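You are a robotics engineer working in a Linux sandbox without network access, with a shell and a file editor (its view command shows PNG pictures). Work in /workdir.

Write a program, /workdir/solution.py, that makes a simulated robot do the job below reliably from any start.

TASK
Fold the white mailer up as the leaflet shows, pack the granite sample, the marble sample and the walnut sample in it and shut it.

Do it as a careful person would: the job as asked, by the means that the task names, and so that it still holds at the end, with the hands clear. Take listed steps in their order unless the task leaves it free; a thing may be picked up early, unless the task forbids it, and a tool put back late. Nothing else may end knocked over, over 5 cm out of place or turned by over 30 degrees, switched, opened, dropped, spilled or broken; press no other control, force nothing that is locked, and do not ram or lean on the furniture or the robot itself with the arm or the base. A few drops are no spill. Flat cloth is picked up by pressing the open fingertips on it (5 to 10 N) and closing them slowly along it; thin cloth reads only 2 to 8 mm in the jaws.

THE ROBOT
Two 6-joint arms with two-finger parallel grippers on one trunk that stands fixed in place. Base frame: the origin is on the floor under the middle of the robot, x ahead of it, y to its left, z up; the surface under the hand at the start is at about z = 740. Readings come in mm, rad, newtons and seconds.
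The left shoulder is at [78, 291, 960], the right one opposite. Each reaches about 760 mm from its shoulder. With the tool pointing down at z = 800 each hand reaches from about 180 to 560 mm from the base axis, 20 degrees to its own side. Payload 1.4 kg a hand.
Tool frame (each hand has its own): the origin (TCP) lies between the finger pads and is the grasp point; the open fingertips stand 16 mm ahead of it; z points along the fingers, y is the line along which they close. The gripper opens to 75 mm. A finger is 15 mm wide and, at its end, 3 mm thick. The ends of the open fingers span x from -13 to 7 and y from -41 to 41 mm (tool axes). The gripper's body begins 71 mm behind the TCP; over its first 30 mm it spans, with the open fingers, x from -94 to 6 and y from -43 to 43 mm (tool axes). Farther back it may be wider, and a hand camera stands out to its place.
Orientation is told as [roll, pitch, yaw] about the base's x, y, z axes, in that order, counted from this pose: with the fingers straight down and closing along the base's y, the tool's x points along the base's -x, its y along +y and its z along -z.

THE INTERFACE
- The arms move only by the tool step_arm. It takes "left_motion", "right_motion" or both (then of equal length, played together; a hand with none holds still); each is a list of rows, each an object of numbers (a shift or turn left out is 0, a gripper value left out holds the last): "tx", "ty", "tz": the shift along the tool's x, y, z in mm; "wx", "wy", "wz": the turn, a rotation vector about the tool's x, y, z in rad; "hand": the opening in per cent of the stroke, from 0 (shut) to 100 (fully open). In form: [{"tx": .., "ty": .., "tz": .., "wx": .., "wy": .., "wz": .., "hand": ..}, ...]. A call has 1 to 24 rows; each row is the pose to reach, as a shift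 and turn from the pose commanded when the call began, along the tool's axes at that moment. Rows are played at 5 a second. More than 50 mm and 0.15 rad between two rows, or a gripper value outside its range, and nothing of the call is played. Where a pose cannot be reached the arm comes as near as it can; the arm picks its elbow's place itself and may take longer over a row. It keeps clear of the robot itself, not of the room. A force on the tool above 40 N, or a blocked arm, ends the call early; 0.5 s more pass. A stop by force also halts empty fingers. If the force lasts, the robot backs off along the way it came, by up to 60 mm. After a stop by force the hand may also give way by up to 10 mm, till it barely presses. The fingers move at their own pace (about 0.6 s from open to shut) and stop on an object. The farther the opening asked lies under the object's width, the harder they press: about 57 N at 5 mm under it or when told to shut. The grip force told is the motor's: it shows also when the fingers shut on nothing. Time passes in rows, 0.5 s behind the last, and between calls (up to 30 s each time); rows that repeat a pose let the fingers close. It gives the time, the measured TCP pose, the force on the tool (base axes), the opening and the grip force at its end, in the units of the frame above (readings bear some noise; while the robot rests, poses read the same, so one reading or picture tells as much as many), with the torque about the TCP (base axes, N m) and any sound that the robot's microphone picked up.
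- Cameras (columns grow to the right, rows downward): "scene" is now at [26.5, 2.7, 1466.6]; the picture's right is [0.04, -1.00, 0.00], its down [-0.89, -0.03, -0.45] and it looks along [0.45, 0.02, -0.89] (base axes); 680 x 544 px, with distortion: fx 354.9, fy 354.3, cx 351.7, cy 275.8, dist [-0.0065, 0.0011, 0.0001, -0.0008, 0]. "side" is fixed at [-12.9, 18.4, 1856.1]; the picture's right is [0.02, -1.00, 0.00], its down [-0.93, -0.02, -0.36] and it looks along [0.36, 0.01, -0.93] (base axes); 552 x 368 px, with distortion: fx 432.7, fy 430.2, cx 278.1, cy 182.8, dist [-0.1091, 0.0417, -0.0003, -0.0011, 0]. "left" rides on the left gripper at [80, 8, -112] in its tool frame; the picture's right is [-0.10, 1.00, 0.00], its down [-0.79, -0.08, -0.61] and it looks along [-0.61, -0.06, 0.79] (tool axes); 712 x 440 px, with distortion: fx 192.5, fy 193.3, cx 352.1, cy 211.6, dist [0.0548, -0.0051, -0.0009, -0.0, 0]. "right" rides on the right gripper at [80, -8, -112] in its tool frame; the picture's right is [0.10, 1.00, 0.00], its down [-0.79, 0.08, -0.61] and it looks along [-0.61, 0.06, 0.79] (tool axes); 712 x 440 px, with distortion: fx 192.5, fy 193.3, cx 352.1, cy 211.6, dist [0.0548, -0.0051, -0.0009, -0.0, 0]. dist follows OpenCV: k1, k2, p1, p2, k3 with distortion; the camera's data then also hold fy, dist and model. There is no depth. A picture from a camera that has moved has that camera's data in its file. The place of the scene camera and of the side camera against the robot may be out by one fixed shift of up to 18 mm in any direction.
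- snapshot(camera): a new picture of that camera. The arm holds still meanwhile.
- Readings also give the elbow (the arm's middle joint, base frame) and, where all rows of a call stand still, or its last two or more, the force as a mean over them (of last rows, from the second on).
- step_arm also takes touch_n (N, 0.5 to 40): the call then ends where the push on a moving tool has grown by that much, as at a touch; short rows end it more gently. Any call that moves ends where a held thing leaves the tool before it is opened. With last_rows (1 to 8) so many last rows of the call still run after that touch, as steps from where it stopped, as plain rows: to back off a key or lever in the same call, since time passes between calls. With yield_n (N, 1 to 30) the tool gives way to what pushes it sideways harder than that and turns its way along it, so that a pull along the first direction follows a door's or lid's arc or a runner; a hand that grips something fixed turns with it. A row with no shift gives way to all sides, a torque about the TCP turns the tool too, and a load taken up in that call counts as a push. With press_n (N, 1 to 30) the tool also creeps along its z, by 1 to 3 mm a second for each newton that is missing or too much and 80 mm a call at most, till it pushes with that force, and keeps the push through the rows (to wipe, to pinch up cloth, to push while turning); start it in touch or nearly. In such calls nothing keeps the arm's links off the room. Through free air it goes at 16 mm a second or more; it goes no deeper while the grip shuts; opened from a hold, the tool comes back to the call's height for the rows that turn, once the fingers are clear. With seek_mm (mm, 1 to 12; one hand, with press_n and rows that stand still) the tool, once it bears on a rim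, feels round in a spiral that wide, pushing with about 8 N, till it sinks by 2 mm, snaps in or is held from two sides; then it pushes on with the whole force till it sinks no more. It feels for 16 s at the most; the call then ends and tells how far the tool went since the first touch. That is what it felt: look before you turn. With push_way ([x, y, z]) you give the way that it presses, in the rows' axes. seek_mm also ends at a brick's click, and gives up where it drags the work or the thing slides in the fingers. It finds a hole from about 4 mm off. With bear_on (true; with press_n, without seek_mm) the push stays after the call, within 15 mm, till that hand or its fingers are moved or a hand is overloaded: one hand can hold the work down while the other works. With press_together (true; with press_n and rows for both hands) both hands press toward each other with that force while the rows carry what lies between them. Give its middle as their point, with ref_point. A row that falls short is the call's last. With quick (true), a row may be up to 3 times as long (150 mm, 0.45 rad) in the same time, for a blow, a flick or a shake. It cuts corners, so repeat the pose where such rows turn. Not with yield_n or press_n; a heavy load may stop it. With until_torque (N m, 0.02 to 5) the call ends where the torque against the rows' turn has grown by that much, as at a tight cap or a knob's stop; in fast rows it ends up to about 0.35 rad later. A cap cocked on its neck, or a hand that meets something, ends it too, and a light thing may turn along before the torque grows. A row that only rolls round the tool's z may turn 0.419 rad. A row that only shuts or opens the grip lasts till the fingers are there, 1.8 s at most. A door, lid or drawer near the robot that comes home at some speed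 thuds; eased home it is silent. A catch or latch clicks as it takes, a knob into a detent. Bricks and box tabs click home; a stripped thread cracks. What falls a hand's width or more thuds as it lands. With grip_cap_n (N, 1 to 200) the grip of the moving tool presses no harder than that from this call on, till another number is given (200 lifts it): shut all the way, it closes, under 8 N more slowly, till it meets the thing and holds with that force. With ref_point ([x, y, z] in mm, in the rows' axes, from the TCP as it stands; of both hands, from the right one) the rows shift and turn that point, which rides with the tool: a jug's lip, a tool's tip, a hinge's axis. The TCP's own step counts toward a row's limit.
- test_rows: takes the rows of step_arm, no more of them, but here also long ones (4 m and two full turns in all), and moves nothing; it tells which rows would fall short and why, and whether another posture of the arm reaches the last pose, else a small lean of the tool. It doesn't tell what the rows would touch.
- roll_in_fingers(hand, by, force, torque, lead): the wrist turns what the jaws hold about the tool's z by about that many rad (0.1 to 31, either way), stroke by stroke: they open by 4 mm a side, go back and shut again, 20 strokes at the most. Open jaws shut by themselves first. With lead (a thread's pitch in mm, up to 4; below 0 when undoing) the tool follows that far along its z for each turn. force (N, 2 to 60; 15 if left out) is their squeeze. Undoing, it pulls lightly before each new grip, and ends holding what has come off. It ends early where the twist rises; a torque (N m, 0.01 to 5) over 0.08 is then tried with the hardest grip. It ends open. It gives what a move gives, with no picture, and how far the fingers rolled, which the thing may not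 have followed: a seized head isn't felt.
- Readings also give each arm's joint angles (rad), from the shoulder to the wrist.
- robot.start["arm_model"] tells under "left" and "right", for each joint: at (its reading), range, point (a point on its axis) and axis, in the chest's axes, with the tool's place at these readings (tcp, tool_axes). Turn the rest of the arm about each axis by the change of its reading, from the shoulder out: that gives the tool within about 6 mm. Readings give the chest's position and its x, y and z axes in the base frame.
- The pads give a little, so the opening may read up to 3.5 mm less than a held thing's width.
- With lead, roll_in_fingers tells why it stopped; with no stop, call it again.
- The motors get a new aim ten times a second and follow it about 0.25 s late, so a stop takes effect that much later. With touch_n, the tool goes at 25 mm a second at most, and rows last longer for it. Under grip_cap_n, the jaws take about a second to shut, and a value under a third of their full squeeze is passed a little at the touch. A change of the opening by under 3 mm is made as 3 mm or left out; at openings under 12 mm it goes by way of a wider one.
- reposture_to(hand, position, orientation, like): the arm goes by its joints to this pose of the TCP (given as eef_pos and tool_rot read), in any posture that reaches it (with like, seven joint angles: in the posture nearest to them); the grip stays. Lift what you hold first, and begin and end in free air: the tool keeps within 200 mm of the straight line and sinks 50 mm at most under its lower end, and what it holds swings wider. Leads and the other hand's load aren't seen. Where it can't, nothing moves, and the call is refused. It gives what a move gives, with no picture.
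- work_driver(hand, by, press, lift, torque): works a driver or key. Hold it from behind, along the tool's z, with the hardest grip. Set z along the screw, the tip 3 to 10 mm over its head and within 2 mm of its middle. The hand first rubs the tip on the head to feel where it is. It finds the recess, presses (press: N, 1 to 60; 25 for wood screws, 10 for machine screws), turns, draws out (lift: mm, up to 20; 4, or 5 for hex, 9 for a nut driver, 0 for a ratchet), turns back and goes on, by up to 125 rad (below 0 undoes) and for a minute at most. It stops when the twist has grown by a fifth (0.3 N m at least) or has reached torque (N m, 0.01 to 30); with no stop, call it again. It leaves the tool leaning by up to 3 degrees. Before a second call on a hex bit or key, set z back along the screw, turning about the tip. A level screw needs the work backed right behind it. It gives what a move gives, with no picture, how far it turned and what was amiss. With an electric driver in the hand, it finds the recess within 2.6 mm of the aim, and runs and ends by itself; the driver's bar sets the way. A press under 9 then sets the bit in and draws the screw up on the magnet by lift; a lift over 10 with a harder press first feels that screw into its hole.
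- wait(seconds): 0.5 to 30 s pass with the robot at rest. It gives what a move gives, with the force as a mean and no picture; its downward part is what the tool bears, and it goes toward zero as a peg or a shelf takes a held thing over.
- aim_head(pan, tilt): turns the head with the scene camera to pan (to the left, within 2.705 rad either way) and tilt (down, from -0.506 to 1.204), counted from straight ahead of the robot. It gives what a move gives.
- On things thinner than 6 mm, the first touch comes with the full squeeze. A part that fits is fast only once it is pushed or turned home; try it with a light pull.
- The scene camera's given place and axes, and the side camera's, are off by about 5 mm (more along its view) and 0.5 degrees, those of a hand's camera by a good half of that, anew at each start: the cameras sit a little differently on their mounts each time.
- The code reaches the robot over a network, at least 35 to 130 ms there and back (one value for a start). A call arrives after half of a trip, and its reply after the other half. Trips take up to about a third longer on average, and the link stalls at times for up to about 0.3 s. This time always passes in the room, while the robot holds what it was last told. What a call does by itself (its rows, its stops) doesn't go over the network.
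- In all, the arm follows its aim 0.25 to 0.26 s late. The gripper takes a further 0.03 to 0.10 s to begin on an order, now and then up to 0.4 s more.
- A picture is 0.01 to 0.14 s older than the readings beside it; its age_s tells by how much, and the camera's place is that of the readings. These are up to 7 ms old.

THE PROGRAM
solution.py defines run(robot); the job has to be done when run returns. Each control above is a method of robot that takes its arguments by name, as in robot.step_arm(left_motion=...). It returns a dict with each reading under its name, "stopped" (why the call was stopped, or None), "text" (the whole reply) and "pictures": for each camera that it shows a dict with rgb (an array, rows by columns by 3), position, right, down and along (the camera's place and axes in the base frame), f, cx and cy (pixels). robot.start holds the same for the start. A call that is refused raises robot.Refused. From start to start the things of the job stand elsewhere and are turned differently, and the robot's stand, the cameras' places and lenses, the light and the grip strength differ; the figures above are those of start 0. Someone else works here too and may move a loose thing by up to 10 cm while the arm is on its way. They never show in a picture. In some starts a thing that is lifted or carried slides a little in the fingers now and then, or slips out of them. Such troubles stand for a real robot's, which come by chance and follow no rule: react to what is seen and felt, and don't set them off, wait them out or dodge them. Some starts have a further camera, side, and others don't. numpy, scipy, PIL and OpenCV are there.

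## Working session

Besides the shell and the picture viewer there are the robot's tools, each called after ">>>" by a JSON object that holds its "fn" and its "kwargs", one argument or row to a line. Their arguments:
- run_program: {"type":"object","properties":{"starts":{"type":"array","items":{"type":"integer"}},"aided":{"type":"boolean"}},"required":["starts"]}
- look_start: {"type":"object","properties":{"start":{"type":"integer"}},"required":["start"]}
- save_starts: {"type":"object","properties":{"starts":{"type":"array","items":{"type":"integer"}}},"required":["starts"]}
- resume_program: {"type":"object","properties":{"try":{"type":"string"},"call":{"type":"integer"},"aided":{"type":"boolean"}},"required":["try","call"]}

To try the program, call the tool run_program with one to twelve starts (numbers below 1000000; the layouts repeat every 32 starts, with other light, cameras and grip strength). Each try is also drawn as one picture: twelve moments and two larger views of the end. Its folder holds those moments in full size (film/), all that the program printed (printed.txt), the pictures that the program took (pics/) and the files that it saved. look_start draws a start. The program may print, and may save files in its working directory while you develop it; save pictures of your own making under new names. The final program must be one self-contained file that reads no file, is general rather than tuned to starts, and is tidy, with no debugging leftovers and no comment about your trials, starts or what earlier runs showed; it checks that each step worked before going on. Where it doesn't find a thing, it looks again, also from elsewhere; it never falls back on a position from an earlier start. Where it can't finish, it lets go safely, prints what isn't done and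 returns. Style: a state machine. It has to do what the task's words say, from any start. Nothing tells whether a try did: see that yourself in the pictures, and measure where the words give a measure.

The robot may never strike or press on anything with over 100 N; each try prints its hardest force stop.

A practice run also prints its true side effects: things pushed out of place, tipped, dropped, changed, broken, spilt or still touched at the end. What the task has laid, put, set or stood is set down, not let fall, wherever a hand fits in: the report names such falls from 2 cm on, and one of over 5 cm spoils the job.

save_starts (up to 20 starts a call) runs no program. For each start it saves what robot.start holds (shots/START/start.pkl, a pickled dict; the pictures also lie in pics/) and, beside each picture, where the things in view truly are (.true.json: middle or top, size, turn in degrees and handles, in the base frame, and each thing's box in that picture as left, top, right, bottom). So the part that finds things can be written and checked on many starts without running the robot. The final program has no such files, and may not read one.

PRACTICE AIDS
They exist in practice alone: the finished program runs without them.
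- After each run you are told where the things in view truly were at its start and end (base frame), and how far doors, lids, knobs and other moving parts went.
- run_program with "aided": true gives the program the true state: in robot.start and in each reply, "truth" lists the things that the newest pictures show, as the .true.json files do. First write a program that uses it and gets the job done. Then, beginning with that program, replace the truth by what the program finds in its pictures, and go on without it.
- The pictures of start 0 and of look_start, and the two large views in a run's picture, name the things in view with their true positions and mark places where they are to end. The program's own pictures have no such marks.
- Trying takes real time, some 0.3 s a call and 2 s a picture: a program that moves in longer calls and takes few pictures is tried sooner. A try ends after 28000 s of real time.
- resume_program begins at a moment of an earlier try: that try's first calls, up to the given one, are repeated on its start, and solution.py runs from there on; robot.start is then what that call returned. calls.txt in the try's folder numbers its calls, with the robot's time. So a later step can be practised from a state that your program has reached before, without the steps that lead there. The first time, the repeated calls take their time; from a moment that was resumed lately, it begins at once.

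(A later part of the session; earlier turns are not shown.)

```bash
cd /workdir/dev; cat lib/f_fold.py
```

```text
# ---------------------------------------------------------------- a hand at the mailer

# Ways for a hand's camera to face, in the hand's axes.
OUTWARD, FORWARD = (1, 0, 0), (0, -1, 0)
HOLDING = -0.36, 0.3, -1


class Hand:
    """An arm's steps and moves in the mailer's axes, with X counted toward the arm's own side."""

    def __init__(self, job, arm):
        self.job, self.rig, self.arm, self.end = job, job.rig, arm, arm.name + " "

    @property
    def axes(self):
        return self.job.mailer.axes * [-self.arm.side, 1, 1]

    @property
    def other(self):
        return self.job.left if self is self.job.right else self.job.right

    @property
    def place(self):
        return (self.arm.pose().p - self.job.mailer.origin) @ self.axes

    def step(self, place, pointing, camera, grip=0.0, push=(0, 0, 0), mailer=None):
        mailer = mailer or self.job.mailer
        axes = mailer.axes * [-self.arm.side, 1, 1]
        turned = tool_axes(axes @ pointing, axes @ camera)
        return self.arm.leaned(Step(mailer.origin + axes @ place, turned, grip, axes @ push))

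    def move(self, steps, speed, brace=None, **options):
        """Moves through the steps; the other hand, which holds the mailer, can brace it with a sideways force."""
        holder = self.other.arm
        braced = [] if brace is None else [(holder, holder.aim._replace(push=holder.aim.push * EZ + self.axes @ brace))]
        self.rig.move((self.arm, steps), *braced, speed=speed, **options)

    def swing(self, steps):
        self.rig.swing((self.arm, steps))

    def settle(self, tolerance=0.8):
        self.rig.settle(self.arm, tolerance=tolerance)

    def aside(self):
        """The step beside the mailer from which the hand's camera sees all of it."""
        return self.step((235, -50, 130), (-0.3, 0.15, -1), (1, -0.7, 0), mailer=self.job.station)

    def pin(self, place, pointing, camera, force):
        """Holds the mailer down with the shut fingertips."""
        turned = tool_axes(pointing, camera)
        touch = vec(*place) + EZ * max(abs(turned[2, 0]) * 6, abs(turned[2, 1]) * 2)
        over = vec(place[0], place[1] - 20 * (pointing[1] > 0.25), max(80, place[2] + 50))
        round_lid = [self.step((170, -85, 115), pointing, (1, -0.3, 0)), self.step((30, -55, 95), pointing, camera)]
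        self.swing(round_lid * (pointing is HOLDING) + [self.step(over, pointing, camera)])
        self.job.confirm()
        self.move(self.step(touch + 6 * EZ, pointing, camera), 18)
        self.settle(1.5)
        self.move([self.step(touch - 2 * EZ, pointing, camera, push=-EZ * share * force) for share in (0, 1)], 4)
        self.job.confirm(self.other.arm)

    def unpin(self, shift):
        free = self.arm.aim._replace(push=np.zeros(3))
        away = self.arm.leaned(free._replace(p=free.p + self.axes @ shift))
        self.move([free, free._replace(p=free.p + 8 * EZ), away], 15)

    def hold(self, place, force):
        """Holds the mailer down inside its walls, clear of the upright lid."""
        self.pin(place, HOLDING, OUTWARD, force)

    def leave(self):
        self.unpin((10, -30, 85))
        self.move(self.step((170, -85, 115), HOLDING, (1, -0.3, 0)), 25)
        self.swing(self.aside())


class Flap:
    """A flap that swings up from the bench, with the pad of one open finger at its free edge."""

    def __init__(self, hand, crease, outward, camera, pointing=None):
        self.hand, self.crease, self.outward, self.camera = hand, vec(*crease, 0), vec(*outward, 0), camera
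        self.pointing = -0.19 * self.outward - EZ if pointing is None else pointing
        closing = tool_axes(self.pointing, camera)[:, 1]
        self.offset = -14 * closing * np.sign(closing @ self.outward)

    def step(self, radius, angle, rise=0.0, inward=0.0, lift=0.0, behind=0.0):
        """The pad at a radius and angle from the crease, pushing toward the crease and round it."""
        along, normal = self.outward * cosd(angle) + EZ * sind(angle), EZ * cosd(angle) - self.outward * sind(angle)
        place = self.crease + along * radius - normal * behind + EZ * rise + self.offset
        return self.hand.step(place, self.pointing, self.camera, 28, normal * lift - along * inward)

    def pad(self):
        return self.hand.place - self.offset - self.crease

    def angle(self):
        return math.degrees(math.atan2(self.pad()[2], self.pad() @ self.outward))

    def engage(self, radius, force, rise=0.0):
        """Slides the pad along the bench against the edge and pushes on it. Gives the height of the bench."""
        hand, outside = self.hand, radius + 6
        hand.swing(self.step(outside, 0, 60))
        hand.move(self.step(outside, 0, 8 + rise), 15)
        hand.settle()
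        hand.move([self.step(outside, 0, rise), self.step(outside, 0, rise, lift=-7)], 3)
        height = self.pad()[2]
        hand.move([self.step(outside, 0, height, force / 2, -4 - 0.6 * force),
                   self.step(radius - 4, 0, height, force, -4 - 0.9 * force)], 3, brace=self.outward * 0.55 * force)
        hand.move([self.step(radius - 4, 0, height, force, -force * share) for share in (0.9, 0.6, 0.3, 0)], 3)
        return height

    def scoop(self, radius, force, lift, top, curl=0.0):
        """Raises the edge by the pad's friction, far enough for it to stay off the bench."""
        height = self.engage(radius, force)
        self.hand.move([self.step(radius - 4 - curl * (angle / top) ** 2.5, angle, height, force,
                                  lift * min(1, angle / 18)) for angle in np.linspace(0, top, 7)], 3)
        self.hand.rig.wait(4)
        self.hand.move([self.step(radius - 2, 0.6 * top, 0, 0.6 * force, lift / 2), self.step(radius + 3, top / 2),
                        self.step(radius + 15, top / 2), self.step(radius + 15, top / 2, 50)], 10, brace=np.zeros(3))


# ---------------------------------------------------------------- folding the tray

# Folded card springs back by some 40 per cent, so each crease is first bent well past its place.

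EAR_WANTED = 83


def flatten(hand, step, angle, goal):
    """Presses a wall on, harder each time, till it lies at the goal angle, and keeps it there."""
    aim, force = goal - 3, 7
    for _ in range(6):
        hand.move(step(aim, force), 6)
        missing = goal - angle()
        if missing < 1.2:
            break
        aim, force = min(aim + 0.55 * missing, goal + 10), min(force + 0.6 * missing, 20)
    hand.rig.wait(7)


def fold_front_wall(job, again):
    worker, holder = job.right, job.left
    if job.fold("front") < 4:
        holder.pin((-15, 18, 3), (-0.6, -0.2, -1), OUTWARD, 24)
        Flap(worker, (32, -61.5), (0, -1), OUTWARD).scoop(63.2, 13 + min(again, 2), 4, 24)
        holder.unpin((20, 0, 75))
        job.expect({"front": 7})
    holder.pin((22, 18, 3), (-0.55, 0, -1), FORWARD, 22)
    flap, start = Flap(worker, (80, -61.5), (0, -1), OUTWARD, (-0.3, 0.25, -1)), job.fold("front")
    if start < 18:
        height = flap.engage(62, 7, 2)
        worker.move([flap.step(59, angle, height, 7, min(5, angle / 3)) for angle in (0, 5, 10, 15, 22, 30)], 4)
    else:
        worker.swing(flap.step(76, start - 10, 40))
        worker.move([flap.step(76, start - 10, 2), flap.step(55, start - 6, 2)], 8)
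    worker.move([flap.step(radius, angle, 2, inward, lift, behind) for radius, angle, inward, lift, behind
                 in ((58, 45, 5, 5, 0), (56, 60, 2, 4.5, 0), (53, 75, 0, 4, 2), (50, 90, 0, 4, 2))
                 if angle > min(start, 89)], 6)

    def over(angle, force):
        return flap.step(50, angle, 2, 0, force, 2)

    worker.move([over(angle, 4) for angle in (105, 120, 135, 145)], 6, brace=-EY)
    flatten(worker, over, flap.angle, 155 + 3 * min(again, 2))
    worker.move([over(angle, 0) for angle in (145, 120, 100, 84)] + [flap.step(70, 84), flap.step(100, 84)], 12)
    job.expect({"front": 92, "left front ear": -30, "right front ear": -30})
    worker.swing(worker.aside())
    holder.unpin((20, 0, 90))
    holder.swing(holder.aside())


def wing_grip(hand, reach, fold, grip, back=0.0, lift=0.0):
    """The fingers astride the right wing, which stands at that fold while the back wall stands at its own."""
    raised, crease, outward = turn(EX, back), vec(0, 61.5, 1.5), vec(cosd(fold), 0, sind(fold))
    twist = 0.36 * back
    place = raised @ (vec(97, 198, 1.5) + outward * reach - crease) + crease
    return hand.step(place, raised @ (-outward * cosd(twist) + EY * (0.05 - sind(twist))),
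                     raised @ (outward * sind(twist) - EY * cosd(twist)), grip, raised @ EZ * lift)


def raise_wing(job):
    """Bends the right wing up from the bench and brings the open fingers round it."""
    worker = job.right

    def spatula(X, Z, push=(0, 0, 0)):
        place = vec(X, 198, Z) + 20 * vec(-sind(26), 0, cosd(26))
        return worker.step(place, (-cosd(26), 0.05, -sind(26)), FORWARD, 40, push)

    if job.fold("right wing") > 25:
        worker.swing(wing_grip(worker, 105, 36, 34))
        worker.move(wing_grip(worker, 44, 36, 34), 10)
        return
    for force in (8, 10):
        if job.fold("right wing") < 7:
            Flap(worker, (97, 195), (1, 0), FORWARD).scoop(55, force, 3, 42)
            job.look([doubt("right wing", 0, 35)], [worker.arm])
    if job.fold("right wing") < 5:
        raise Trouble("the wing slipped off the finger")
    worker.swing(spatula(175, 50))
    worker.move(spatula(165, 9), 12)
    worker.settle()
    worker.move([spatula(162, 3, (0, 0, -1.5)), spatula(140, 3, (-1, 0, -1.5))], 5)
    worker.move([spatula(97 + 43 * cosd(angle), 3 + 43 * sind(angle), 2.5 * vec(-sind(angle), 0, cosd(angle)))
                 for angle in (10, 25, 40, 55, 62)], 6)
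    job.rig.wait(5)
    worker.move(wing_grip(worker, 44, 50, 34), 8)
    job.expect({"right wing": 33})


def lift_lid(job, again):
    """Starts the back wall's fold, with the lid's right wing for a handle."""
    worker, holder = job.right, job.left
    holder.pin((45, 185, 3), (-0.3, 0.3, -1), (1, -0.7, 0), 20)
    raise_wing(job)
    worker.move([wing_grip(worker, 44, 32, 24), wing_grip(worker, 24, 32, 16)], 7)
    holder.unpin((0, -45, 70))
    holder.pin((10, -12, 3), (-0.5, 0.05, -1), OUTWARD, 20)
    worker.move([wing_grip(worker, 24, 32, 0)] * 3, 25, grip_cap_n=6 + 3 * min(again, 2))
    worker.move([wing_grip(worker, 24, 32 - back / 6, 0, back, min(3, back / 5)) for back in (7, 15, 30)], 6)
    worker.move([wing_grip(worker, 24, 32 - back / 6, 0, back, 2) for back in (45, 60, 75, 88)], 9)
    job.rig.wait(4)
    worker.move([wing_grip(worker, 24, 17, 0, back) for back in (75, 60, 50)] + [wing_grip(worker, 24, 17, 30, 50)] * 2
                + [wing_grip(worker, 85, 17, 30, 50)], 14, grip_cap_n=200)
    job.expect({"back": 47, "right wing": 28})
    holder.unpin((60, 0, 90))
    job.rig.swing((holder.arm, holder.aside()), (worker.arm, worker.aside()))


def fold_back_wall(job, again):
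    """Pushes the lid over from behind, then slides down to the back wall and presses that."""
    worker, holder, level, steep = job.right, job.left, (-1, 0.15, -0.62), (-0.6, 0, -1)

    def behind(X, radius, angle, force=0.0, gap=8, pointing=level):
        along, normal = vec(0, cosd(angle), sind(angle)), vec(0, -sind(angle), cosd(angle))
        return worker.step(vec(X, 61.5, 1.5) + along * radius - normal * gap, pointing, FORWARD, 0, normal * force)

    def angle_now():
        _, Y, Z = worker.place - (0, 61.5, 1.5)
        return math.degrees(math.atan2(Z, Y) + math.asin(6 / math.hypot(Y, Z)))

    holder.pin((166, -25, 3), (-0.7, 0, -1), FORWARD, 24)
    start = max(min(job.fold("back") - 21, 60), 10)
    worker.swing(behind(190, 160, start))
    worker.move(behind(80, 160, start), 25)
    worker.move([behind(80, 162, angle, 1.6 * np.clip((angle - 40) / 50, 0, 1))
                 for angle in (27, 42, 60, 75, 90, 105, 120) if angle > start], 10)
    worker.move([behind(78, 130, 130, 1.8, 8, (-0.8, 0.05, -0.8)), behind(75, 85, 132, 2.8, 7, steep),
                 behind(72, 50, 135, 4, 7, steep), behind(72, 50, 145, 4, 6, steep)], 8)
    flatten(worker, lambda angle, force: behind(72, 50, angle, force, 6, steep), angle_now, 155 + 3 * min(again, 2))
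    worker.move([behind(72, 50, 145, 0, 7, steep), behind(72, 50, 132, 0, 7, steep), behind(75, 85, 130, 0, 8, steep),
                 behind(78, 130, 128, 0, 8, (-0.8, 0.05, -0.8))]
                + [behind(80, 162, angle) for angle in (120, 100, 85, 75)] + [behind(200, 150, 75)], 14)
    job.expect({"back": 91, "left back ear": -25, "right back ear": -25})
    worker.swing(worker.aside())
    holder.unpin((40, 0, 100))
    holder.swing(holder.aside())


def ear_pose(yaw):
    return vec(-cosd(yaw), sind(yaw), -1.1), vec(-sind(yaw), -cosd(yaw), 0)


def start_front_ear(hand):
    """Swings a front ear part way, straddled and pushed low down, so that its wall stays where it is."""
    def straddle(angle, grip, gap=0.0, force=0.0, Z=14):
        along, normal = vec(cosd(angle), sind(angle), 0), vec(-sind(angle), cosd(angle), 0)
        roll = min(angle, angle / 2)
        turned = tool_axes(-0.35 * along + (0.16 + (angle - roll) / 150) * normal - EZ, (cosd(roll), sind(roll), 0))
        closing = turned[:, 1] * np.sign(turned[:, 1] @ normal)
        place = vec(105, -61.5, Z) + along * 46 - normal * (1.5 + gap + 6 * sind(angle - roll)) + closing * grip / 2
        return hand.step(place, turned[:, 2], turned[:, 0], grip, normal * force)

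    hand.swing(straddle(-22, 64, 31, Z=85))
    hand.move(straddle(-22, 64, 31), 15)
    hand.move([straddle(-18, 40, 10), straddle(-8, 30, 0, 1.5)]
              + [straddle(angle, 30, 0, 2.5) for angle in (10, 25, 40, 55)], 8)
    hand.rig.wait(3)
    hand.move([straddle(40, 30, 6), straddle(28, 36, 16), straddle(28, 36, 16, Z=80)], 14)


def fold_ear(hand, wall, peak):
    way = -1 if wall == "front" else 1

    def behind(angle, gap=0.0, force=0.0, reach=44, rise=0):
        up, inward = vec(0, way * cosd(88), sind(88)), vec(0, -way * sind(88), cosd(88))
        along, normal = EX * cosd(angle) + inward * sind(angle), inward * cosd(angle) - EX * sind(angle)
        pose = ear_pose(np.interp(angle, [0, 60, 150], [-15, 5, 28] if wall == "front" else [-5, 8, 38]))
        gap += 1.5 + np.abs(normal @ tool_axes(*pose)) @ [6, 2, 0]
        place = vec(105, way * 61.5, 1.5 + rise) + up * 15 + along * reach - normal * gap
        return hand.step(place, *pose, 0, normal * force)

    if wall == "front":
        if hand.job.fold(hand.end + "front ear") < 20:
            start_front_ear(hand)
        hand.swing(behind(0, 18, reach=80, rise=50))
        hand.move([behind(0, 18, reach=72), behind(0, 16, reach=46)], 15)
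        hand.move([behind(angle, 0, 2) for angle in (15, 30, 45, 60)], 8)
    else:
        hand.swing(hand.step((165, 122, 85), *ear_pose(-10)))
        hand.move(hand.step((126, 122, 16), *ear_pose(-10)), 15)
        hand.move([hand.step(place, *ear_pose(-10)) for place in ((136, 104, 16), (146, 84, 16))]
                  + [behind(angle, 0, 2.5 * min(1, (angle + 20) / 30)) for angle in (0, 15, 30, 45, 60)], 8)
    hand.move([behind(angle, 0, 2) for angle in (75, 90, 105, 120, 132, 143, peak)], 8)
    hand.rig.wait(6)
    hand.move([behind(angle) for angle in (140, 125, 105, 88)] + [behind(75, 10), behind(70, 45, rise=40)], 14)
    hand.job.expect({f"{hand.end}{wall} ear": 90, wall: 82})


def fold_ears(worker, again):
    job, holder = worker.job, worker.other
    holder.hold((30, -12, 3), 22)
    for wall in ("front", "back"):
        if job.fold(f"{worker.end}{wall} ear") < EAR_WANTED:
            fold_ear(worker, wall, 155 + 4 * min(again, 2))
    worker.swing(worker.aside())
    holder.leave()


def square_walls(job, again):
    """Pushes the front and back walls upright, where folding the ears has left them leaning out."""
    worker, holder, extra = job.right, job.left, 2 * min(again, 2)
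    holder.hold((30, -12, 3), 22)
    pose = (-0.7, 0.2, -1), (1, -0.7, 0)
    worker.swing(worker.step((95, -105, 100), *pose))
    worker.move([worker.step((85, -105, 42), *pose), worker.step((85, -64 + extra, 42), *pose, 0, (0, 2.5, 0))], 10)
    job.rig.wait(2)
    worker.move([worker.step(place, *pose) for place in ((85, -100, 42), (190, -100, 110))], 15)
    pose = (-1, 0.15, -0.62), FORWARD
    worker.swing(worker.step((220, 40, 150), *pose))
    worker.move([worker.step((X, 150, 150), *pose) for X in (200, 80)], 25)
    worker.move(worker.step((80, 62 - 2 * extra, 150), *pose), 12)
    job.rig.wait(2)
    worker.move([worker.step((X, 120, 150), *pose) for X in (80, 200)], 15)
    job.expect({"front": 91, "back": 90})
    worker.swing(worker.aside())
    holder.leave()


def side_folds(end, angle):
    return {end + part: angle for part in ("outer", "top", "inner")}


def roll_side(worker, again):
    """Stands a side wall up, rolls its inner half over the ears and presses its tabs into the floor."""
    job, holder = worker.job, worker.other

    def sweep(X, Z, pitch, grip=0.0, push=(0, 0, 0)):
        place = vec(X, -12, Z) - vec(-sind(pitch), 0, cosd(pitch)) * grip / 2
        return worker.step(place, (-cosd(pitch), 0.5 * sind(pitch) ** 2, -sind(pitch)), FORWARD, grip, push)

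    def raising(angle, pitch=35, grip=0):
        return sweep(108.3 + 108 * cosd(angle) + 2 * sind(angle), 1.5 + 108 * sind(angle) - 2 * cosd(angle), pitch,
                     grip, 1.5 * vec(-sind(angle), 0, cosd(angle)))

    def rolling(angle, pitch, grip, force):
        top = min(angle - 10, 88)
        return sweep(108.3 - 6.7 * sind(top) - 47 * sind(angle) + 3 * cosd(angle),
                     64.5 + 6.7 * cosd(top) + 47 * cosd(angle) + 3 * sind(angle), pitch, grip,
                     -force * vec(cosd(angle), 0, sind(angle)))

    def upright(X, Z, grip, force=0.0):
        return worker.step((X, -12, Z), (0, 0.5, -1), FORWARD, grip, -force * EZ)

    holder.hold((50, -15, 3), 22)
    for force in (5, 6.5):
        if job.fold(worker.end + "top") < 9:
            Flap(worker, (108.3, -10), (1, 0), FORWARD).scoop(133, force, 1.2, 38, 15)
            job.look([doubt(worker.end + "top", 0, 45)], [worker.arm])
    if job.fold(worker.end + "top") < 7:
        raise Trouble("the side wall slipped off the finger")
    worker.swing(sweep(265, 60, 35))
    worker.move([sweep(255, 6, 35), sweep(226, 6, 35)], 10)
    worker.move([raising(10), raising(20), raising(35), raising(50, 38, 20), raising(65, 48, 50), raising(80, 60, 75),
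                 raising(95, 72, 75), raising(108, 84, 75)], 9)
    worker.move([rolling(55, 88, 75, 3), rolling(70, 90, 75, 3), rolling(85, 90, 75, 3), rolling(100, 90, 75, 3),
                 rolling(115, 90, 72, 2.5)], 6)
    worker.move([rolling(125, 90, 56, 2), rolling(140, 90, 42, 1), rolling(155, 90, 31, 0)], 5)
    worker.move([upright(109.8 - grip / 2, Z, grip) for Z, grip in ((22, 34), (12, 36), (10, 36))], 4)
    worker.settle()
    worker.move([upright(109.8 - grip / 2, Z, grip) for Z, grip in ((10.5, 28), (11, 20), (12, 14))]
                + [upright(105.3, 12, 5)] * 2, 4, grip_cap_n=30)
    worker.move([upright(105.3, Z, grip) for Z, grip in ((12, 14), (12, 24), (30, 36), (90, 36))], 10, grip_cap_n=200)
    worker.move([upright(105, 90, 0), upright(105, 77, 0)], 10)
    worker.settle()
    worker.move([upright(105, Z, 0, force) for Z, force in ((68, 3), (67, 22), (67, 22), (68, 0), (100, 0))], 4)
    job.expect(side_folds(worker.end, 90)
               | {worker.end + "front ear": 90, worker.end + "back ear": 90, "front": 90, "back": 90})
    worker.swing(worker.aside())
    holder.leave()


def flatten_wing(job, again):
    """Bends the right wing back, out of the right side wall's way."""
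    worker, holder = job.right, job.left

    def before(angle, force=0.0, gap=0, reach=38, Z=104):
        along, normal = vec(cosd(angle), -sind(angle), 0), vec(sind(angle), cosd(angle), 0)
        yaw = np.interp(angle, [-45, 40], [35, 60])
        return worker.step(vec(97, 61.5, Z) + along * reach - normal * (4 + gap), (-cosd(yaw), sind(yaw), -0.75),
                           (cosd(yaw), -sind(yaw), 0), 0, normal * force)

    holder.hold((12, -15, 3), 25)
    worker.swing(before(45, 0, 25, 80, 130))
    worker.move(before(45, 0, 12), 15)
    worker.move([before(30, 1), before(10, 3), before(-10, 4), before(-30, 4), before(-50 - 8 * min(again, 1), 4)], 7)
    job.rig.wait(5)
    worker.move([before(-25), before(0), before(15, 0, 15), before(15, 0, 25, 90, 120)], 14)
    job.expect({"right wing": -3})
    worker.swing(worker.aside())
    holder.leave()


# ---------------------------------------------------------------- folding the lid

def middle_of_load(hand):
    """A place on the packed sample that lies nearest to the middle of the box."""
    places = [(sample.p - hand.job.mailer.origin) @ hand.axes for sample in hand.job.packed_samples()]
    return min(places, key=lambda place: abs(place[0] - 10)) + (4, -20, 18)


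def fold_tuck_flap(job, again):
    """Pinches the tuck flap from the side and rolls it over; the lid gives way backward meanwhile."""
    worker, holder, rest = job.right, job.left, job.fold("tuck")

    def astride(fold, lid, grip=0, away=0):
        along = vec(0, -sind(lid + fold), cosd(lid + fold))
        place = vec(68, 61.5 - 120 * sind(lid), 64.5 + 120 * cosd(lid)) + along * 22 + vec(1, -0.15, -0.1) * away
        return worker.step(place, -EX * cosd(28) - along * sind(28), -along, grip)

    holder.hold(middle_of_load(holder), 25)
    rest, lid = max(rest, 0), np.clip(job.fold("back") + job.fold("lid") - 90, -10, 5)
    worker.swing(astride(rest, lid, 50, 100))
    worker.move(astride(rest, lid, 50), 15)
    worker.move([astride(rest, lid)] * 3, 25, grip_cap_n=200)
    worker.move([astride(fold, -0.27 * fold) for fold in (15, 30, 45, 60, 75, 90, 100, 112 + 5 * min(again, 1))
                 if fold > rest], 8)
    job.rig.wait(5)
    worker.move([astride(90, -20), astride(68, -8)], 12)
    worker.move([astride(64, -4), astride(64, -4, 30), astride(64, -4, 30), astride(64, -4, 30, 100)], 14)
    job.expect({"tuck": 62, "lid": -5})
    worker.swing(worker.aside())
    holder.leave()


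def fold_wing(worker, again):
    job, holder = worker.job, worker.other

    def behind(angle, force=0.0, gap=0, reach=36):
        along, normal = vec(cosd(angle), -sind(angle), 0), vec(-sind(angle), -cosd(angle), 0)
        yaw = np.interp(angle, [0, 90, 168], [0, 15, 48])
        pointing, camera = vec(-cosd(yaw), sind(yaw), -math.tan(math.pi / 6)), vec(-sind(yaw), -cosd(yaw), 0)
        place = vec(97, 61.5, 104) + along * reach - normal * (1.5 + gap + 6 * abs(camera @ normal))
        return worker.step(place, pointing, camera, 0, normal * force)

    holder.hold(middle_of_load(holder), 25)
    worker.swing(behind(0, 0, 34, 110))
    worker.move([behind(0, 0, 26), behind(0, 0, 10)], 15)
    worker.move([behind(0, 2), behind(15, 4.5), behind(30, 5), behind(45, 4)], 6)
    worker.move([behind(angle, 3.5) for angle in (60, 75, 90, 105, 120, 135, 150, 160, 172 + 5 * min(again, 2))], 8)
    job.rig.wait(7)
    worker.move([behind(angle) for angle in (150, 130, 110, 95)] + [behind(90, 0, 60)], 14)
    job.expect({worker.end + "wing": 94, "lid": -9})
    worker.swing(worker.aside())
    holder.leave()


def shut_lid(job, again):
    """Tips the lid forward, takes lid and tuck flap between the fingers and steers the flap behind the front wall."""
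    worker, holder = job.right, job.left

    def behind(lid, force=0.0, gap=0, X=40):
        along, normal = vec(0, -sind(lid), cosd(lid)), vec(0, cosd(lid), sind(lid))
        place = vec(X, 61.5, 64.5) + along * 104 + normal * (8 + gap)
        return worker.step(place, (-1, 0.15, -0.62), FORWARD, 0, -normal * force)

    def astride(lid, tuck, reach=28, away=0, slack=0, effort=1):
        lean, flap = np.interp(lid, [35, 70], [12, 38]), lid + tuck
        crease, along = vec(-10, 61.5 - 120 * sind(lid), 64.5 + 120 * cosd(lid)), vec(0, -sind(flap), cosd(flap))
        flap_normal, lid_normal, closing = (vec(0, cosd(angle), sind(angle)) for angle in (flap, lid, lean))
        pointing = unit(vec(-0.4, sind(lean), -cosd(lean)))
        grip = (reach * sind(tuck) + 1.5 - 1.5 * cosd(tuck)) / cosd(lid - lean)
        place = crease + along * reach + 1.5 * flap_normal + closing * grip / 2 - pointing * away
        push = -effort * (flap_normal * np.clip((tuck - 66) / 7, 0, 6) + 2 * lid_normal)
        return worker.step(place, pointing, OUTWARD, grip + slack, push)

    def on_top(lid, force):
        place = vec(-10, 61.5 - 100 * sind(lid), 67 + 100 * cosd(lid)) - 30 * vec(0, cosd(30), sind(30))
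        return worker.step(place, (-0.4, sind(30), -cosd(30)), OUTWARD, 60, -force * EZ)

    holder.pin((105, -15, 66), (-0.65, 0.1, -1), FORWARD, 22)
    if job.fold("lid") < 25:
        start = min(job.fold("back") + job.fold("lid") - 94, -12)
        worker.swing(behind(start, 0, 15, 200))
        worker.move(behind(start, 0, 15), 25)
        worker.move([behind(0, 1), behind(15, 3), behind(30, 3), behind(45, 2.5), behind(65, 2.5)], 10)
        job.rig.wait(4)
        worker.move([behind(50), behind(30), behind(25, 0, 20)], 14)
        job.expect({"lid": 35})
        worker.move(astride(36, 70, 28, 50, 24, 0), 25)
    else:
        worker.swing([worker.step((150, -60, 200), (-0.4, 0.2, -1), OUTWARD), astride(36, 70, 28, 50, 24, 0)])
    job.confirm(worker.arm)
    worker.move([astride(36, 70, 28, 0, 24, 0), astride(38, 85, 28, 0, 14), astride(42, 100, 28, 0, 6),
                 astride(48, 110), astride(54, 114), astride(60, 114), astride(66, 112), astride(73, 106, 24)], 6)
    worker.move([on_top(76, 2), on_top(82, 4), on_top(90, 8), on_top(90, 16), on_top(90, 16)], 5)
    job.rig.wait(5)
    worker.move([on_top(90, 0), on_top(40, 0)], 8)
    job.expect({"lid": 90, "tuck": 88, "left wing": 91, "right wing": 91})
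    worker.swing(worker.aside())
    holder.unpin((20, 0, 50))
    holder.swing(holder.aside())
```

```bash
cd /workdir/dev; cat lib/h_job.py lib/x_dev.py; cat V.py res.py mk.sh
```

```text
# ---------------------------------------------------------------- the job

# Poses (place, pointing, camera, in a hand's axes) like those of the work, from which the arms are calibrated.
CALIBRATION_POSES = [((235, -50, 130), (-0.3, 0.15, -1), (1, -0.7, 0)), ((70, -15, 80), HOLDING, OUTWARD),
                     ((240, -10, 65), (-0.19, 0, -1), FORWARD), ((70, 130, 80), (-0.3, 0.3, -1), (1, -0.7, 0)),
                     ((175, 100, 70), (-0.9, 0.05, -0.44), FORWARD), ((105, -12, 70), (0, 0.5, -1), FORWARD),
                     ((160, -40, 65), *ear_pose(15)), ((50, 18, 70), (-0.55, 0, -1), FORWARD),
                     ((200, 10, 100), (-0.87, 0.4, -0.58), (-0.5, -0.87, 0)), ((80, -115, 65), (-0.3, 0.25, -1), OUTWARD)]


class Job:
    """What is known of the bench, the mailer and the samples, and the looks that keep it up to date."""

    def __init__(self, robot):
        self.rig, self.calibration = Rig(robot), Calibration()
        self.left, self.right = self.hands = [Hand(self, arm) for arm in self.rig.arms]
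        self.station = Mailer(382, -10, -90)
        self.mailer = self.bench = None
        self.samples, self.packed = {}, {}
        self.tries, self.finished = Counter(), set()

    def fold(self, name):
        return self.mailer.folds[name]

    def expect(self, folds):
        self.mailer.folds.update(folds)

    def packed_samples(self):
        return [Sample(self.mailer.at(*place), self.mailer.pose[2] + 90) for place in self.packed.values()]

    def missing(self):
        return [kind for kind in SAMPLES if kind not in self.samples and kind not in self.packed]

    def in_place(self):
        return self.mailer.distance_from(self.station) < 16 + 2 * max(self.tries["place mailer"] - 6, 0)

    def stand_back(self):
        self.rig.swing(*[(hand.arm, hand.aside()) for hand in self.hands])

    def stand_wide(self):
        self.rig.swing(*[(arm, Step(vec(215, 430 * arm.side, 915), tool_axes(-EZ, (-1, 0.3 * arm.side, 0))))
                         for arm in self.rig.arms])

    def pictures(self, arms):
        return [self.rig.picture()] + [self.rig.picture(arm) for arm in arms]

    def look(self, doubts, arms=None):
        """Measures the mailer's place and folds; searches for it if it is not where it was."""
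        pictures = self.pictures(self.rig.arms if arms is None else arms)
        seen = self.mailer.changed()
        best = track(pictures, seen, doubts), seen
        if best[0] < 0.7:
            for seen in search_mailer(pictures[0], self.mailer, self.mailer.pose[2] + np.arange(-72, 73, 4))[:3]:
                best = max(best, (track(pictures, seen, doubts), seen), key=lambda pair: pair[0])
        if best[0] < 0.5:
            raise Trouble("the mailer is not seen")
        self.mailer = best[1]

    def confirm(self, *arms):
        """Checks that the mailer is still where the hands are making for."""
        seen = self.mailer.changed()
        share = track(self.pictures(arms), seen, [])
        if share < 0.5 or seen.distance_from(self.mailer) > 8:
            raise Trouble("the mailer has moved")
        if arms:
            self.mailer.pose = seen.pose

    def survey(self, again):
        """Finds the flat blank and maps the bench."""
        self.stand_wide()
        self.rig.take(self.rig.robot.aim_head(pan=(0.0, 0.15, -0.15)[again % 3], tilt=1.1))
        picture = self.rig.picture()
        for blank in search_mailer(picture, self.station, range(-180, 180, 4))[:4]:
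            if track([picture], blank, []) > 0.6:
                self.mailer, self.bench = Mailer(*blank.pose), Bench(picture, blank)
                return

    def calibrate(self, count):
        blank, before = Mailer(*self.mailer.pose), len(self.calibration.sightings)
        poses = CALIBRATION_POSES[:count]
        self.calibration.add(self.rig.picture(), blank)
        for pair in zip(poses, poses[1:] + poses[:1]):
            self.rig.swing(*[(hand.arm, hand.step(*pose, mailer=Mailer(382, -10, -90)))
                             for hand, pose in zip(self.hands, pair)])
            for arm in self.rig.arms:
                self.calibration.add(self.rig.picture(arm), blank)
        self.stand_back()
        seen = blank.changed()
        still = track([self.rig.picture()], seen, []) > 0.6 and seen.distance_from(blank) < 5
        if not still or len(self.calibration.sightings) < before + count:
            self.calibration.forget(blank)
            raise Trouble("the blank was not seen well enough")
        self.mailer = seen

    def find_samples(self, again):
        """Looks for the missing samples from one place after another."""
        for stand in (self.stand_wide, self.stand_back)[::-1 if again % 2 else 1]:
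            stand()
            pictures = self.pictures(self.rig.arms)
            for kind in self.missing():
                sample = search_sample(pictures, self.mailer, self.bench, kind)
                if sample and (np.abs(self.mailer.local(sample.p)[:2]) < (100, 60)).all():
                    self.packed[kind] = self.mailer.local(sample.p) + 3 * EZ
                elif sample:
                    self.samples[kind] = sample
            if not self.missing():
                break
        self.stand_back()

    def let_go(self):
        """Sets down what is held, and brings both hands out to their places beside the mailer."""
        rig = self.rig
        for arm in sorted(rig.arms, key=lambda arm: -arm.aim.push[2]):
            if rig.carrying and 39 < arm.gap < 48 and arm.aim.grip == 0:
                with suppress(Trouble):
                    rig.move((arm, lifted(arm.aim, TABLE + 5 - arm.aim.p[2])), speed=5, touch_n=10)
            now = arm.pose()._replace(grip=min(arm.gap + 10, 75))
            back = now.p - 40 * now.R[:, 2]
            up = vec(*back[:2], max(back[2], TABLE + 100))
            out = vec(up[0], arm.side * max(arm.side * (up[1] - self.station.pose[1]), 220) + self.station.pose[1], up[2])
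            rig.carrying = False
            for place in (now.p, now.p, back, up, out):
                with suppress(Trouble):
                    rig.move((arm, arm.leaned(now._replace(p=place))), speed=15, grip_cap_n=200)
            with suppress(rig.robot.Refused):
                rig.anchor(arm)
        self.stand_back()


# ---------------------------------------------------------------- the state machine

# A state: its action (job, earlier tries), whether its goal holds (job, degrees of slack), the folds that have to be
# measured after it, and how often it may be tried.
State = namedtuple("State", "act holds doubts tries", defaults=((), 5))


def folded(job, slack, wanted):
    return all(job.fold(name) >= angle - slack for name, angle in wanted.items())


def ears_begun(job):
    return any(job.fold(name) > 45 for name in NAMES if "ear" in name)


def side_done(job, end):
    return folded(job, 0, side_folds(end, 76))


def ears_of(wall, low, high):
    return [doubt(f"{end} {wall} ear", low, high) for end in ("left", "right")]


def ears_state(end):
    ears = f"{end} front ear", f"{end} back ear"
    return State(lambda job, again: fold_ears(getattr(job, end), again),
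                 lambda job, slack: folded(job, slack, dict.fromkeys(ears, EAR_WANTED)) or side_done(job, end + " "),
                 [doubt("front", 65, 110), doubt("back", 65, 100)] + [doubt(ear, -60, 120) for ear in ears])


def side_state(end):
    return State(lambda job, again: roll_side(getattr(job, end), again), lambda job, slack: side_done(job, end + " "),
                 [(side_folds(end + " ", 0), side_folds(end + " ", 90))])


def packing_state(kind):
    return State(lambda job, again: pack_sample(job, kind, again), lambda job, slack: kind in job.packed, tries=8)


def wing_state(end):
    return State(lambda job, again: fold_wing(getattr(job, end), again),
                 lambda job, slack: folded(job, slack, {end + " wing": 89}) or job.fold("lid") > 75,
                 [doubt("lid", -20, 10), doubt(end + " wing", -10, 115)])


STATES = {
    "survey": State(Job.survey, lambda job, slack: job.mailer is not None),
    "calibrate": State(lambda job, again: job.calibrate(6), lambda job, slack: "calibrate" in job.finished),
    "find samples": State(Job.find_samples, lambda job, slack: not job.missing(), tries=12),
    "clear bench": State(clear_bench, lambda job, slack: slack > 18 or side_done(job, "right ")
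                         or not samples_in_the_way(job), tries=12),
    "place mailer": State(drag_mailer, lambda job, slack: job.in_place() or job.fold("lid") > 75, tries=16),
    "refine calibration": State(lambda job, again: job.calibrate(10),
                                lambda job, slack: "refine calibration" in job.finished),
    "front wall": State(fold_front_wall, lambda job, slack: folded(job, slack, {"front": 88}) or ears_begun(job),
                        [doubt("front", 0, 110)] + ears_of("front", -75, 10)),
    "lift lid": State(lift_lid, lambda job, slack: job.fold("back") > 25,
                      [doubt("back", 0, 70), doubt("right wing", 0, 60)]),
    "back wall": State(fold_back_wall, lambda job, slack: folded(job, slack, {"back": 87}) or ears_begun(job),
                       [doubt("back", 40, 105)] + ears_of("back", -75, 10)),
    "left ears": ears_state("left"),
    "right ears": ears_state("right"),
    "square walls": State(square_walls, lambda job, slack: side_done(job, "left ")
                          or "square walls" in job.finished and folded(job, slack, {"front": 87, "back": 87}),
                          [doubt("front", 70, 105), doubt("back", 70, 100)]),
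    "left side": side_state("left"),
    "flatten wing": State(flatten_wing, lambda job, slack: job.fold("right wing") < 12 + slack
                          or side_done(job, "right "), [doubt("right wing", -25, 50)]),
    "right side": side_state("right"),
    **{"pack " + kind: packing_state(kind) for kind in SAMPLES},
    "tuck flap": State(fold_tuck_flap, lambda job, slack: folded(job, slack, {"tuck": 55}),
                       [doubt("lid", -20, 10), doubt("tuck", -10, 90)]),
    "left wing": wing_state("left"),
    "right wing": wing_state("right"),
    "shut lid": State(shut_lid, lambda job, slack: job.fold("lid") > 85, [doubt("lid", -10, 92)]),
}


def next_state(job, last):
    """The first state whose goal does not hold. Goals are eased for states that are past or often tried."""
    order = list(STATES)
    for name, state in STATES.items():
        slack = 2 * max(job.tries[name] - 1, 0) + 3 * (order.index(name) < order.index(last))
        if not state.holds(job, slack):
            return name
    return None


def perform(job, name):
    """Carries out a state's action, lets go if it goes wrong, and looks at what came of it."""
    state, errors = STATES[name], (Trouble, job.rig.robot.Refused)
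    job.tries[name] += 1
    try:
        state.act(job, job.tries[name] - 1)
        job.finished.add(name)
    except errors as trouble:
        print(f"{name}: {trouble}")
        job.let_go()
    if job.mailer:
        job.look(state.doubts)
        job.station = choose_station(job.bench, job.mailer)


def run(robot):
    job, name = Job(robot), "survey"
    try:
        while name and job.tries[name] < STATES[name].tries:
            perform(job, name)
            name = next_state(job, name)
    except (Trouble, robot.Refused) as trouble:
        print(f"{name}: {trouble}")
    if name:
        print("Not done:", ", ".join(list(STATES)[list(STATES).index(name):]))


import base64, sys, pickle, time, zlib, traceback
np.set_printoptions(precision=1,suppress=True,linewidth=200)
TN={'front wall':'front','back wall':'back','lid':'lid','tuck flap':'tuck'}
for e in('left ','right '): TN.update({e+'front ear':e+'front ear',e+'back ear':e+'back ear',e+'outer wall':e+'outer',e+'wall top':e+'top',e+'inner wall':e+'inner',e+'lid wing':e+'wing'})
def short(n): return ''.join(w[0] for w in n.split()) if ' ' in n else n
RESUME=None; STOP=None; PICS=[]; SAVES={}; D=type('D',(),dict(n=0,truth={},job=None,clock=0,t0=time.time()))
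def say(*a):
    with open('log.txt','a') as f: print(f'[{D.n}]',*a,file=f)
class Proxy:
    def __init__(s,r,start): s.r=r; s.start=start; s.Refused=r.Refused
    def __getattr__(s,k):
        def call(**kw):
            D.n+=1; r=getattr(s.r,k)(**kw); D.clock=r.get('clock',D.clock)
            if k=='snapshot': D.truth.update({t['name']:t for t in r.get('truth') or []})
            else:
                extra=[l for l in r['text'].split('\n') if l.strip() and (':' not in l or not l.startswith(('left_','right_','left joints','right joints','clock','chest','head','stops so')))]
                if extra: say('   !',k,str(extra)[:230])
                TRACE.append((D.n,k,{x:r.get(x) for x in r if x.startswith(('left_','right_'))},[(a.aim,a.trim) for a in D.job.rig.arms]))
                if PEEK and D.n>=PEEK[0] and k=='step_arm': peek(r)
            return r
        return call
TRACE=[]; PEEK=None
def peek(r):
    job=D.job; job.rig.take(r); D.truth={}; f=sys._getframe(); where=''
    while f:
        if f.f_code.co_name not in('peek','call','play','move','swing','<listcomp>') and not where: where=f'{f.f_code.co_name}:{f.f_lineno}'
        f=f.f_back
    for c in PEEK[1]: job.rig.picture(getattr(job.rig,c,None))
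    h=getattr(job,PEEK[2]); T={TN[k[13:]]:t['now'] for k,t in D.truth.items() if k[13:] in TN}; c=D.truth.get('white mailer')
    say('     ',where,h.place,(h.arm.force@h.axes).round().astype(int),f'g{h.arm.gap:.0f}',*[f'{short(k)}={v:.0f}' for k,v in T.items() if short(k) in PEEK[3].split()],c['centre'][:2]+[c['yaw']] if c else '')
def plain(v):
    if isinstance(v,Mailer): return ('M',v.pose.tolist(),{k:float(x) for k,x in v.folds.items()})
    if isinstance(v,Step): return ('St',[plain(x) for x in v])
    if isinstance(v,Sample): return ('Sa',v.p.tolist(),float(v.yaw))
    if isinstance(v,np.ndarray): return ('A',v.tolist())
    if isinstance(v,dict): return {k:plain(x) for k,x in v.items()}
    if isinstance(v,(list,tuple)): return ('L',[plain(x) for x in v])
    return v.item() if isinstance(v,np.generic) else v
def rich(v):
    if isinstance(v,dict): return {k:rich(x) for k,x in v.items()}
    if not isinstance(v,tuple): return v
    return {'M':lambda:Mailer(*v[1],v[2]),'St':lambda:Step(*map(rich,v[1])),'Sa':lambda:Sample(vec(*v[1]),v[2]),'A':lambda:np.array(v[1]),'L':lambda:[rich(x) for x in v[1]]}[v[0]]()
def state_of(job,bench=True):
    r=job.rig
    return plain(dict(mailer=job.mailer,station=job.station,samples=job.samples,packed=job.packed,tries=dict(job.tries),finished=list(job.finished),head=r.head_terms,
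        reply={k:v for k,v in r.reply.items() if k not in('pictures','truth')},arms=[dict(terms=a.terms,trim=a.trim,command=a.command,aim=a.aim) for a in r.arms],
        bench=(job.bench.front,np.minimum(job.bench.distances,250).astype(np.uint8).tobytes()) if job.bench and bench else None))
def restore(job,s):
    for k in('mailer','station','samples','packed'): setattr(job,k,s[k])
    job.tries=Counter(s['tries']); job.finished=set(s['finished']); job.rig.head_terms[:]=s['head']; job.rig.take(s['reply'])
    for a,d in zip(job.rig.arms,s['arms']): a.terms[:]=d['terms']; a.trim=d['trim']; a.command=tuple(d['command']); a.aim=d['aim']
    if s['bench']: job.bench=Bench.__new__(Bench); job.bench.front=s['bench'][0]; job.bench.distances=np.frombuffer(s['bench'][1],np.uint8).reshape(len(MAP_X),-1).astype(np.float32)
def _picture(self,arm=None):
    cam=arm.name if arm else 'scene'; c=self.robot.snapshot(camera=cam)['pictures'][cam]; d=dict(c)
    d['png']=cv2.imencode('.jpg',d.pop('rgb')[:,:,::-1],[cv2.IMWRITE_JPEG_QUALITY,96,cv2.IMWRITE_JPEG_SAMPLING_FACTOR,cv2.IMWRITE_JPEG_SAMPLING_FACTOR_444])[1]
    PICS.append(dict(cam=cam,pic=d,n=D.n,state=state_of(D.job,False),truth=dict(D.truth))); return Picture(c,self,arm)
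def report(job):
    m=job.mailer
    if m is None: return ''
    T={TN[k[13:]]:t['now'] for k,t in D.truth.items() if k[13:] in TN and 'now' in t}; c=D.truth.get('white mailer')
    s=f"{m.pose}"+(f"/{vec(*c['centre'][:2],c['yaw'])}" if c else '')
    for k,v in m.folds.items():
        t=T.get(k,v)
        if max(abs(v),abs(t))>3 and not(k.split()[-1] in('outer','top','inner','ear') and abs(v-90)<3.5 and abs(t-90)<3.5): s+=f' {short(k)}={v:.0f}'+(f'/{t:.0f}' if k in T else '')
    return s
def samples_text(job):
    s=''
    for k in SAMPLES:
        t=D.truth.get(k+' sample'); e=job.samples.get(k)
        s+=f' {k[:3]}='+(f'{vec(*e.p[:2],e.yaw).round()}' if e else f'in{job.packed[k][:2].round()}' if k in job.packed else '?')+(f"/{vec(*t['centre'],(t['yaw']+90)%180).round()}" if t else '')
    return s
def save():
    pickle.dump(dict(pics=PICS,saves=SAVES,trace=[plain(t) for t in TRACE]),open('log.pkl','wb'))
def instrument():
    global perform,track,locate_sample
    Rig.picture=_picture; _perform,_track,_locate,_let=perform,track,locate_sample,Job.let_go
    def perform(job,name):
        SAVES[D.n]=name,state_of(job)
        if name==STOP: raise Trouble('STOP')
        say('>>>',name,job.tries[name] or '',f't={D.clock:.0f} real={time.time()-D.t0:.0f}')
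        try: _perform(job,name)
        finally: save()
        say('   =',report(job),samples_text(job) if name.split()[0] in('find','clear','pack') else '')
    def track(pictures,mailer,doubts):
        old=mailer.changed(); share=_track(pictures,mailer,doubts); d=mailer.distance_from(old)
        if share<.8 or d>3: say(f'   track {len(pictures)} share {share:.2f} moved {d:.1f}',mailer.pose)
        return share
    def locate_sample(pictures,mailer,kind,near,reach=30):
        s,sure=_locate(pictures,mailer,kind,near,reach); t=D.truth.get(kind+' sample')
        if reach!=30: say('   locate',kind,vec(*s.p[:2],s.yaw),f'{sure:.2f}',vec(*t['centre'],(t['yaw']+90)%180) if t else '')
        return s,sure
    def let_go(job):
        say('   TROUBLE',traceback.format_exc().strip().split('\n')[-1],[l.split(', in ')[-1]+l.split(',')[1][5:] for l in traceback.format_exc().split('\n') if ', in ' in l][2:5]); _let(job)
    Job.let_go=let_go
def run(robot):
    instrument(); name='survey'; s=None
    if RESUME: D.n,name,s=pickle.loads(zlib.decompress(base64.b64decode(RESUME))); s=rich(s)
    job=D.job=Job(Proxy(robot,s['reply'] if s else robot.start))
    if s: restore(job,s)
    try:
        if 'begin' in globals(): name=begin(job,name)
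        while name and job.tries[name]<STATES[name].tries:
            perform(job,name); name=next_state(job,name)
    except (Trouble,robot.Refused) as t: say('END',t)
    except Exception: say(traceback.format_exc())
    SAVES[D.n]=name,state_of(job); save(); say('FINISHED' if not name else 'STOPPED at '+name,f't={D.clock:.0f} real={time.time()-D.t0:.0f}'); print('end',name,dict(job.tries-Counter(list(STATES))))
# helpers for looking at dev logs
exec(open('/workdir/dev/L.py').read())
src=open('/workdir/dev/lib/x_dev.py').read(); exec(src[src.index('def plain'):src.index('def _picture')])
np.set_printoptions(precision=1,suppress=True,linewidth=200)
_L={}
def load(run):
    if run not in _L: _L[run]=pickle.load(open(glob.glob(f'/workdir/runs/{run}*')[0]+'/log.pkl','rb')) if '_start' not in run else pickle.load(open(f'/workdir/runs/{run}/log.pkl','rb'))
    return _L[run]
def job_at(run,n):
    """job, picture, truth of picture call n"""
    L=load(run); e=next(e for e in L['pics'] if e['n']>=n); s=rich(e['state']); job=Job(Rob(s['reply'])); restore(job,s)
    k=[k for k in L['saves'] if k<=e['n']]
    b=rich(L['saves'][max(k)][1])['bench'] if k else None
    if b: restore(job,s|dict(bench=b))
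    d=dict(e['pic']); d['rgb']=cv2.imdecode(d['png'],1)[:,:,::-1]
    return job,Picture(d,job.rig,getattr(job.rig,e['cam'],None)),e['truth']
def trace(run,a,b,arms='lr',base=False):
    L=load(run)
    for t in L['trace']:
        if a<=t[1][0]<=b:
            n,k,r,aims=rich(t); job=job_at(run,max([e['n'] for e in L['pics'] if e['n']<=n] or [n]))[0]; job.rig.take(r); out=f'{n}'
            nxt=[rich(u)[3] for u in L['trace'] if u[1][0]>n][:1] or [aims]
            for h,(aim,trim) in zip(job.hands,nxt[0]):
                if h.arm.name[0] in arms:
                    A,o=(np.eye(3),vec(0,0,740)) if base else (h.axes,job.mailer.origin)
                    out+=f' {h.arm.name[0]} aim{(aim.p-o)@A} at{(h.arm.pose().p-o)@A} F{(h.arm.force@A).round().astype(int)} g{h.arm.gap:.0f}'
            print(out)
def crop(p,im,centre,w,h,sc):
    c=(p.project(centre)*sc).astype(int); im=cv2.copyMakeBorder(im,h,h,w,w,0); return im[c[1]+h//2:c[1]+h//2+h,c[0]+w//2:c[0]+w//2+w]
def view(run,ns,w=400,h=300,sc=2,cols=3,edges=True,at=(0,20,40)):
    ims=[]
    for n in ns:
        job,p,T=job_at(run,n); s=sc*(1 if p.arm else 1.6)
        im=draw(p,job.mailer,s) if edges else cv2.resize(p.rgb[:,:,::-1],None,fx=s,fy=s,interpolation=cv2.INTER_CUBIC)
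        ims.append(crop(p,im,job.mailer.at(*at),w,h,s)); cv2.putText(ims[-1],str(n),(3,14),0,.5,(0,0,255))
    sheet(ims,cols)
# res.py RUNDIR CALL [STOPSTATE] [extra.py]: dev build that resumes there
import sys,pickle,zlib,base64,os,glob
d=glob.glob(f'/workdir/runs/{sys.argv[1]}*')[0]; n=int(sys.argv[2]); name,s=pickle.load(open(d+'/log.pkl','rb'))['saves'][n]
open('/tmp/res_.py','w').write(f"RESUME={base64.b64encode(zlib.compress(pickle.dumps((n,name,s))))!r}\nSTOP={(sys.argv[3] if len(sys.argv)>3 else None)!r}\n")
os.system('/workdir/dev/mk.sh /tmp/res_.py '+' '.join(sys.argv[4:])); print(os.path.basename(d),n,name)
#!/bin/bash
# mk.sh [extra files]: dev build; mk.sh final: the final program
cd /workdir/dev
if [ "$1" = final ]; then cat lib/[a-w]_*.py > ../solution.py; else cat lib/[a-w]_*.py lib/x_dev.py "$@" > ../solution.py; fi
python3 -m py_compile ../solution.py
```

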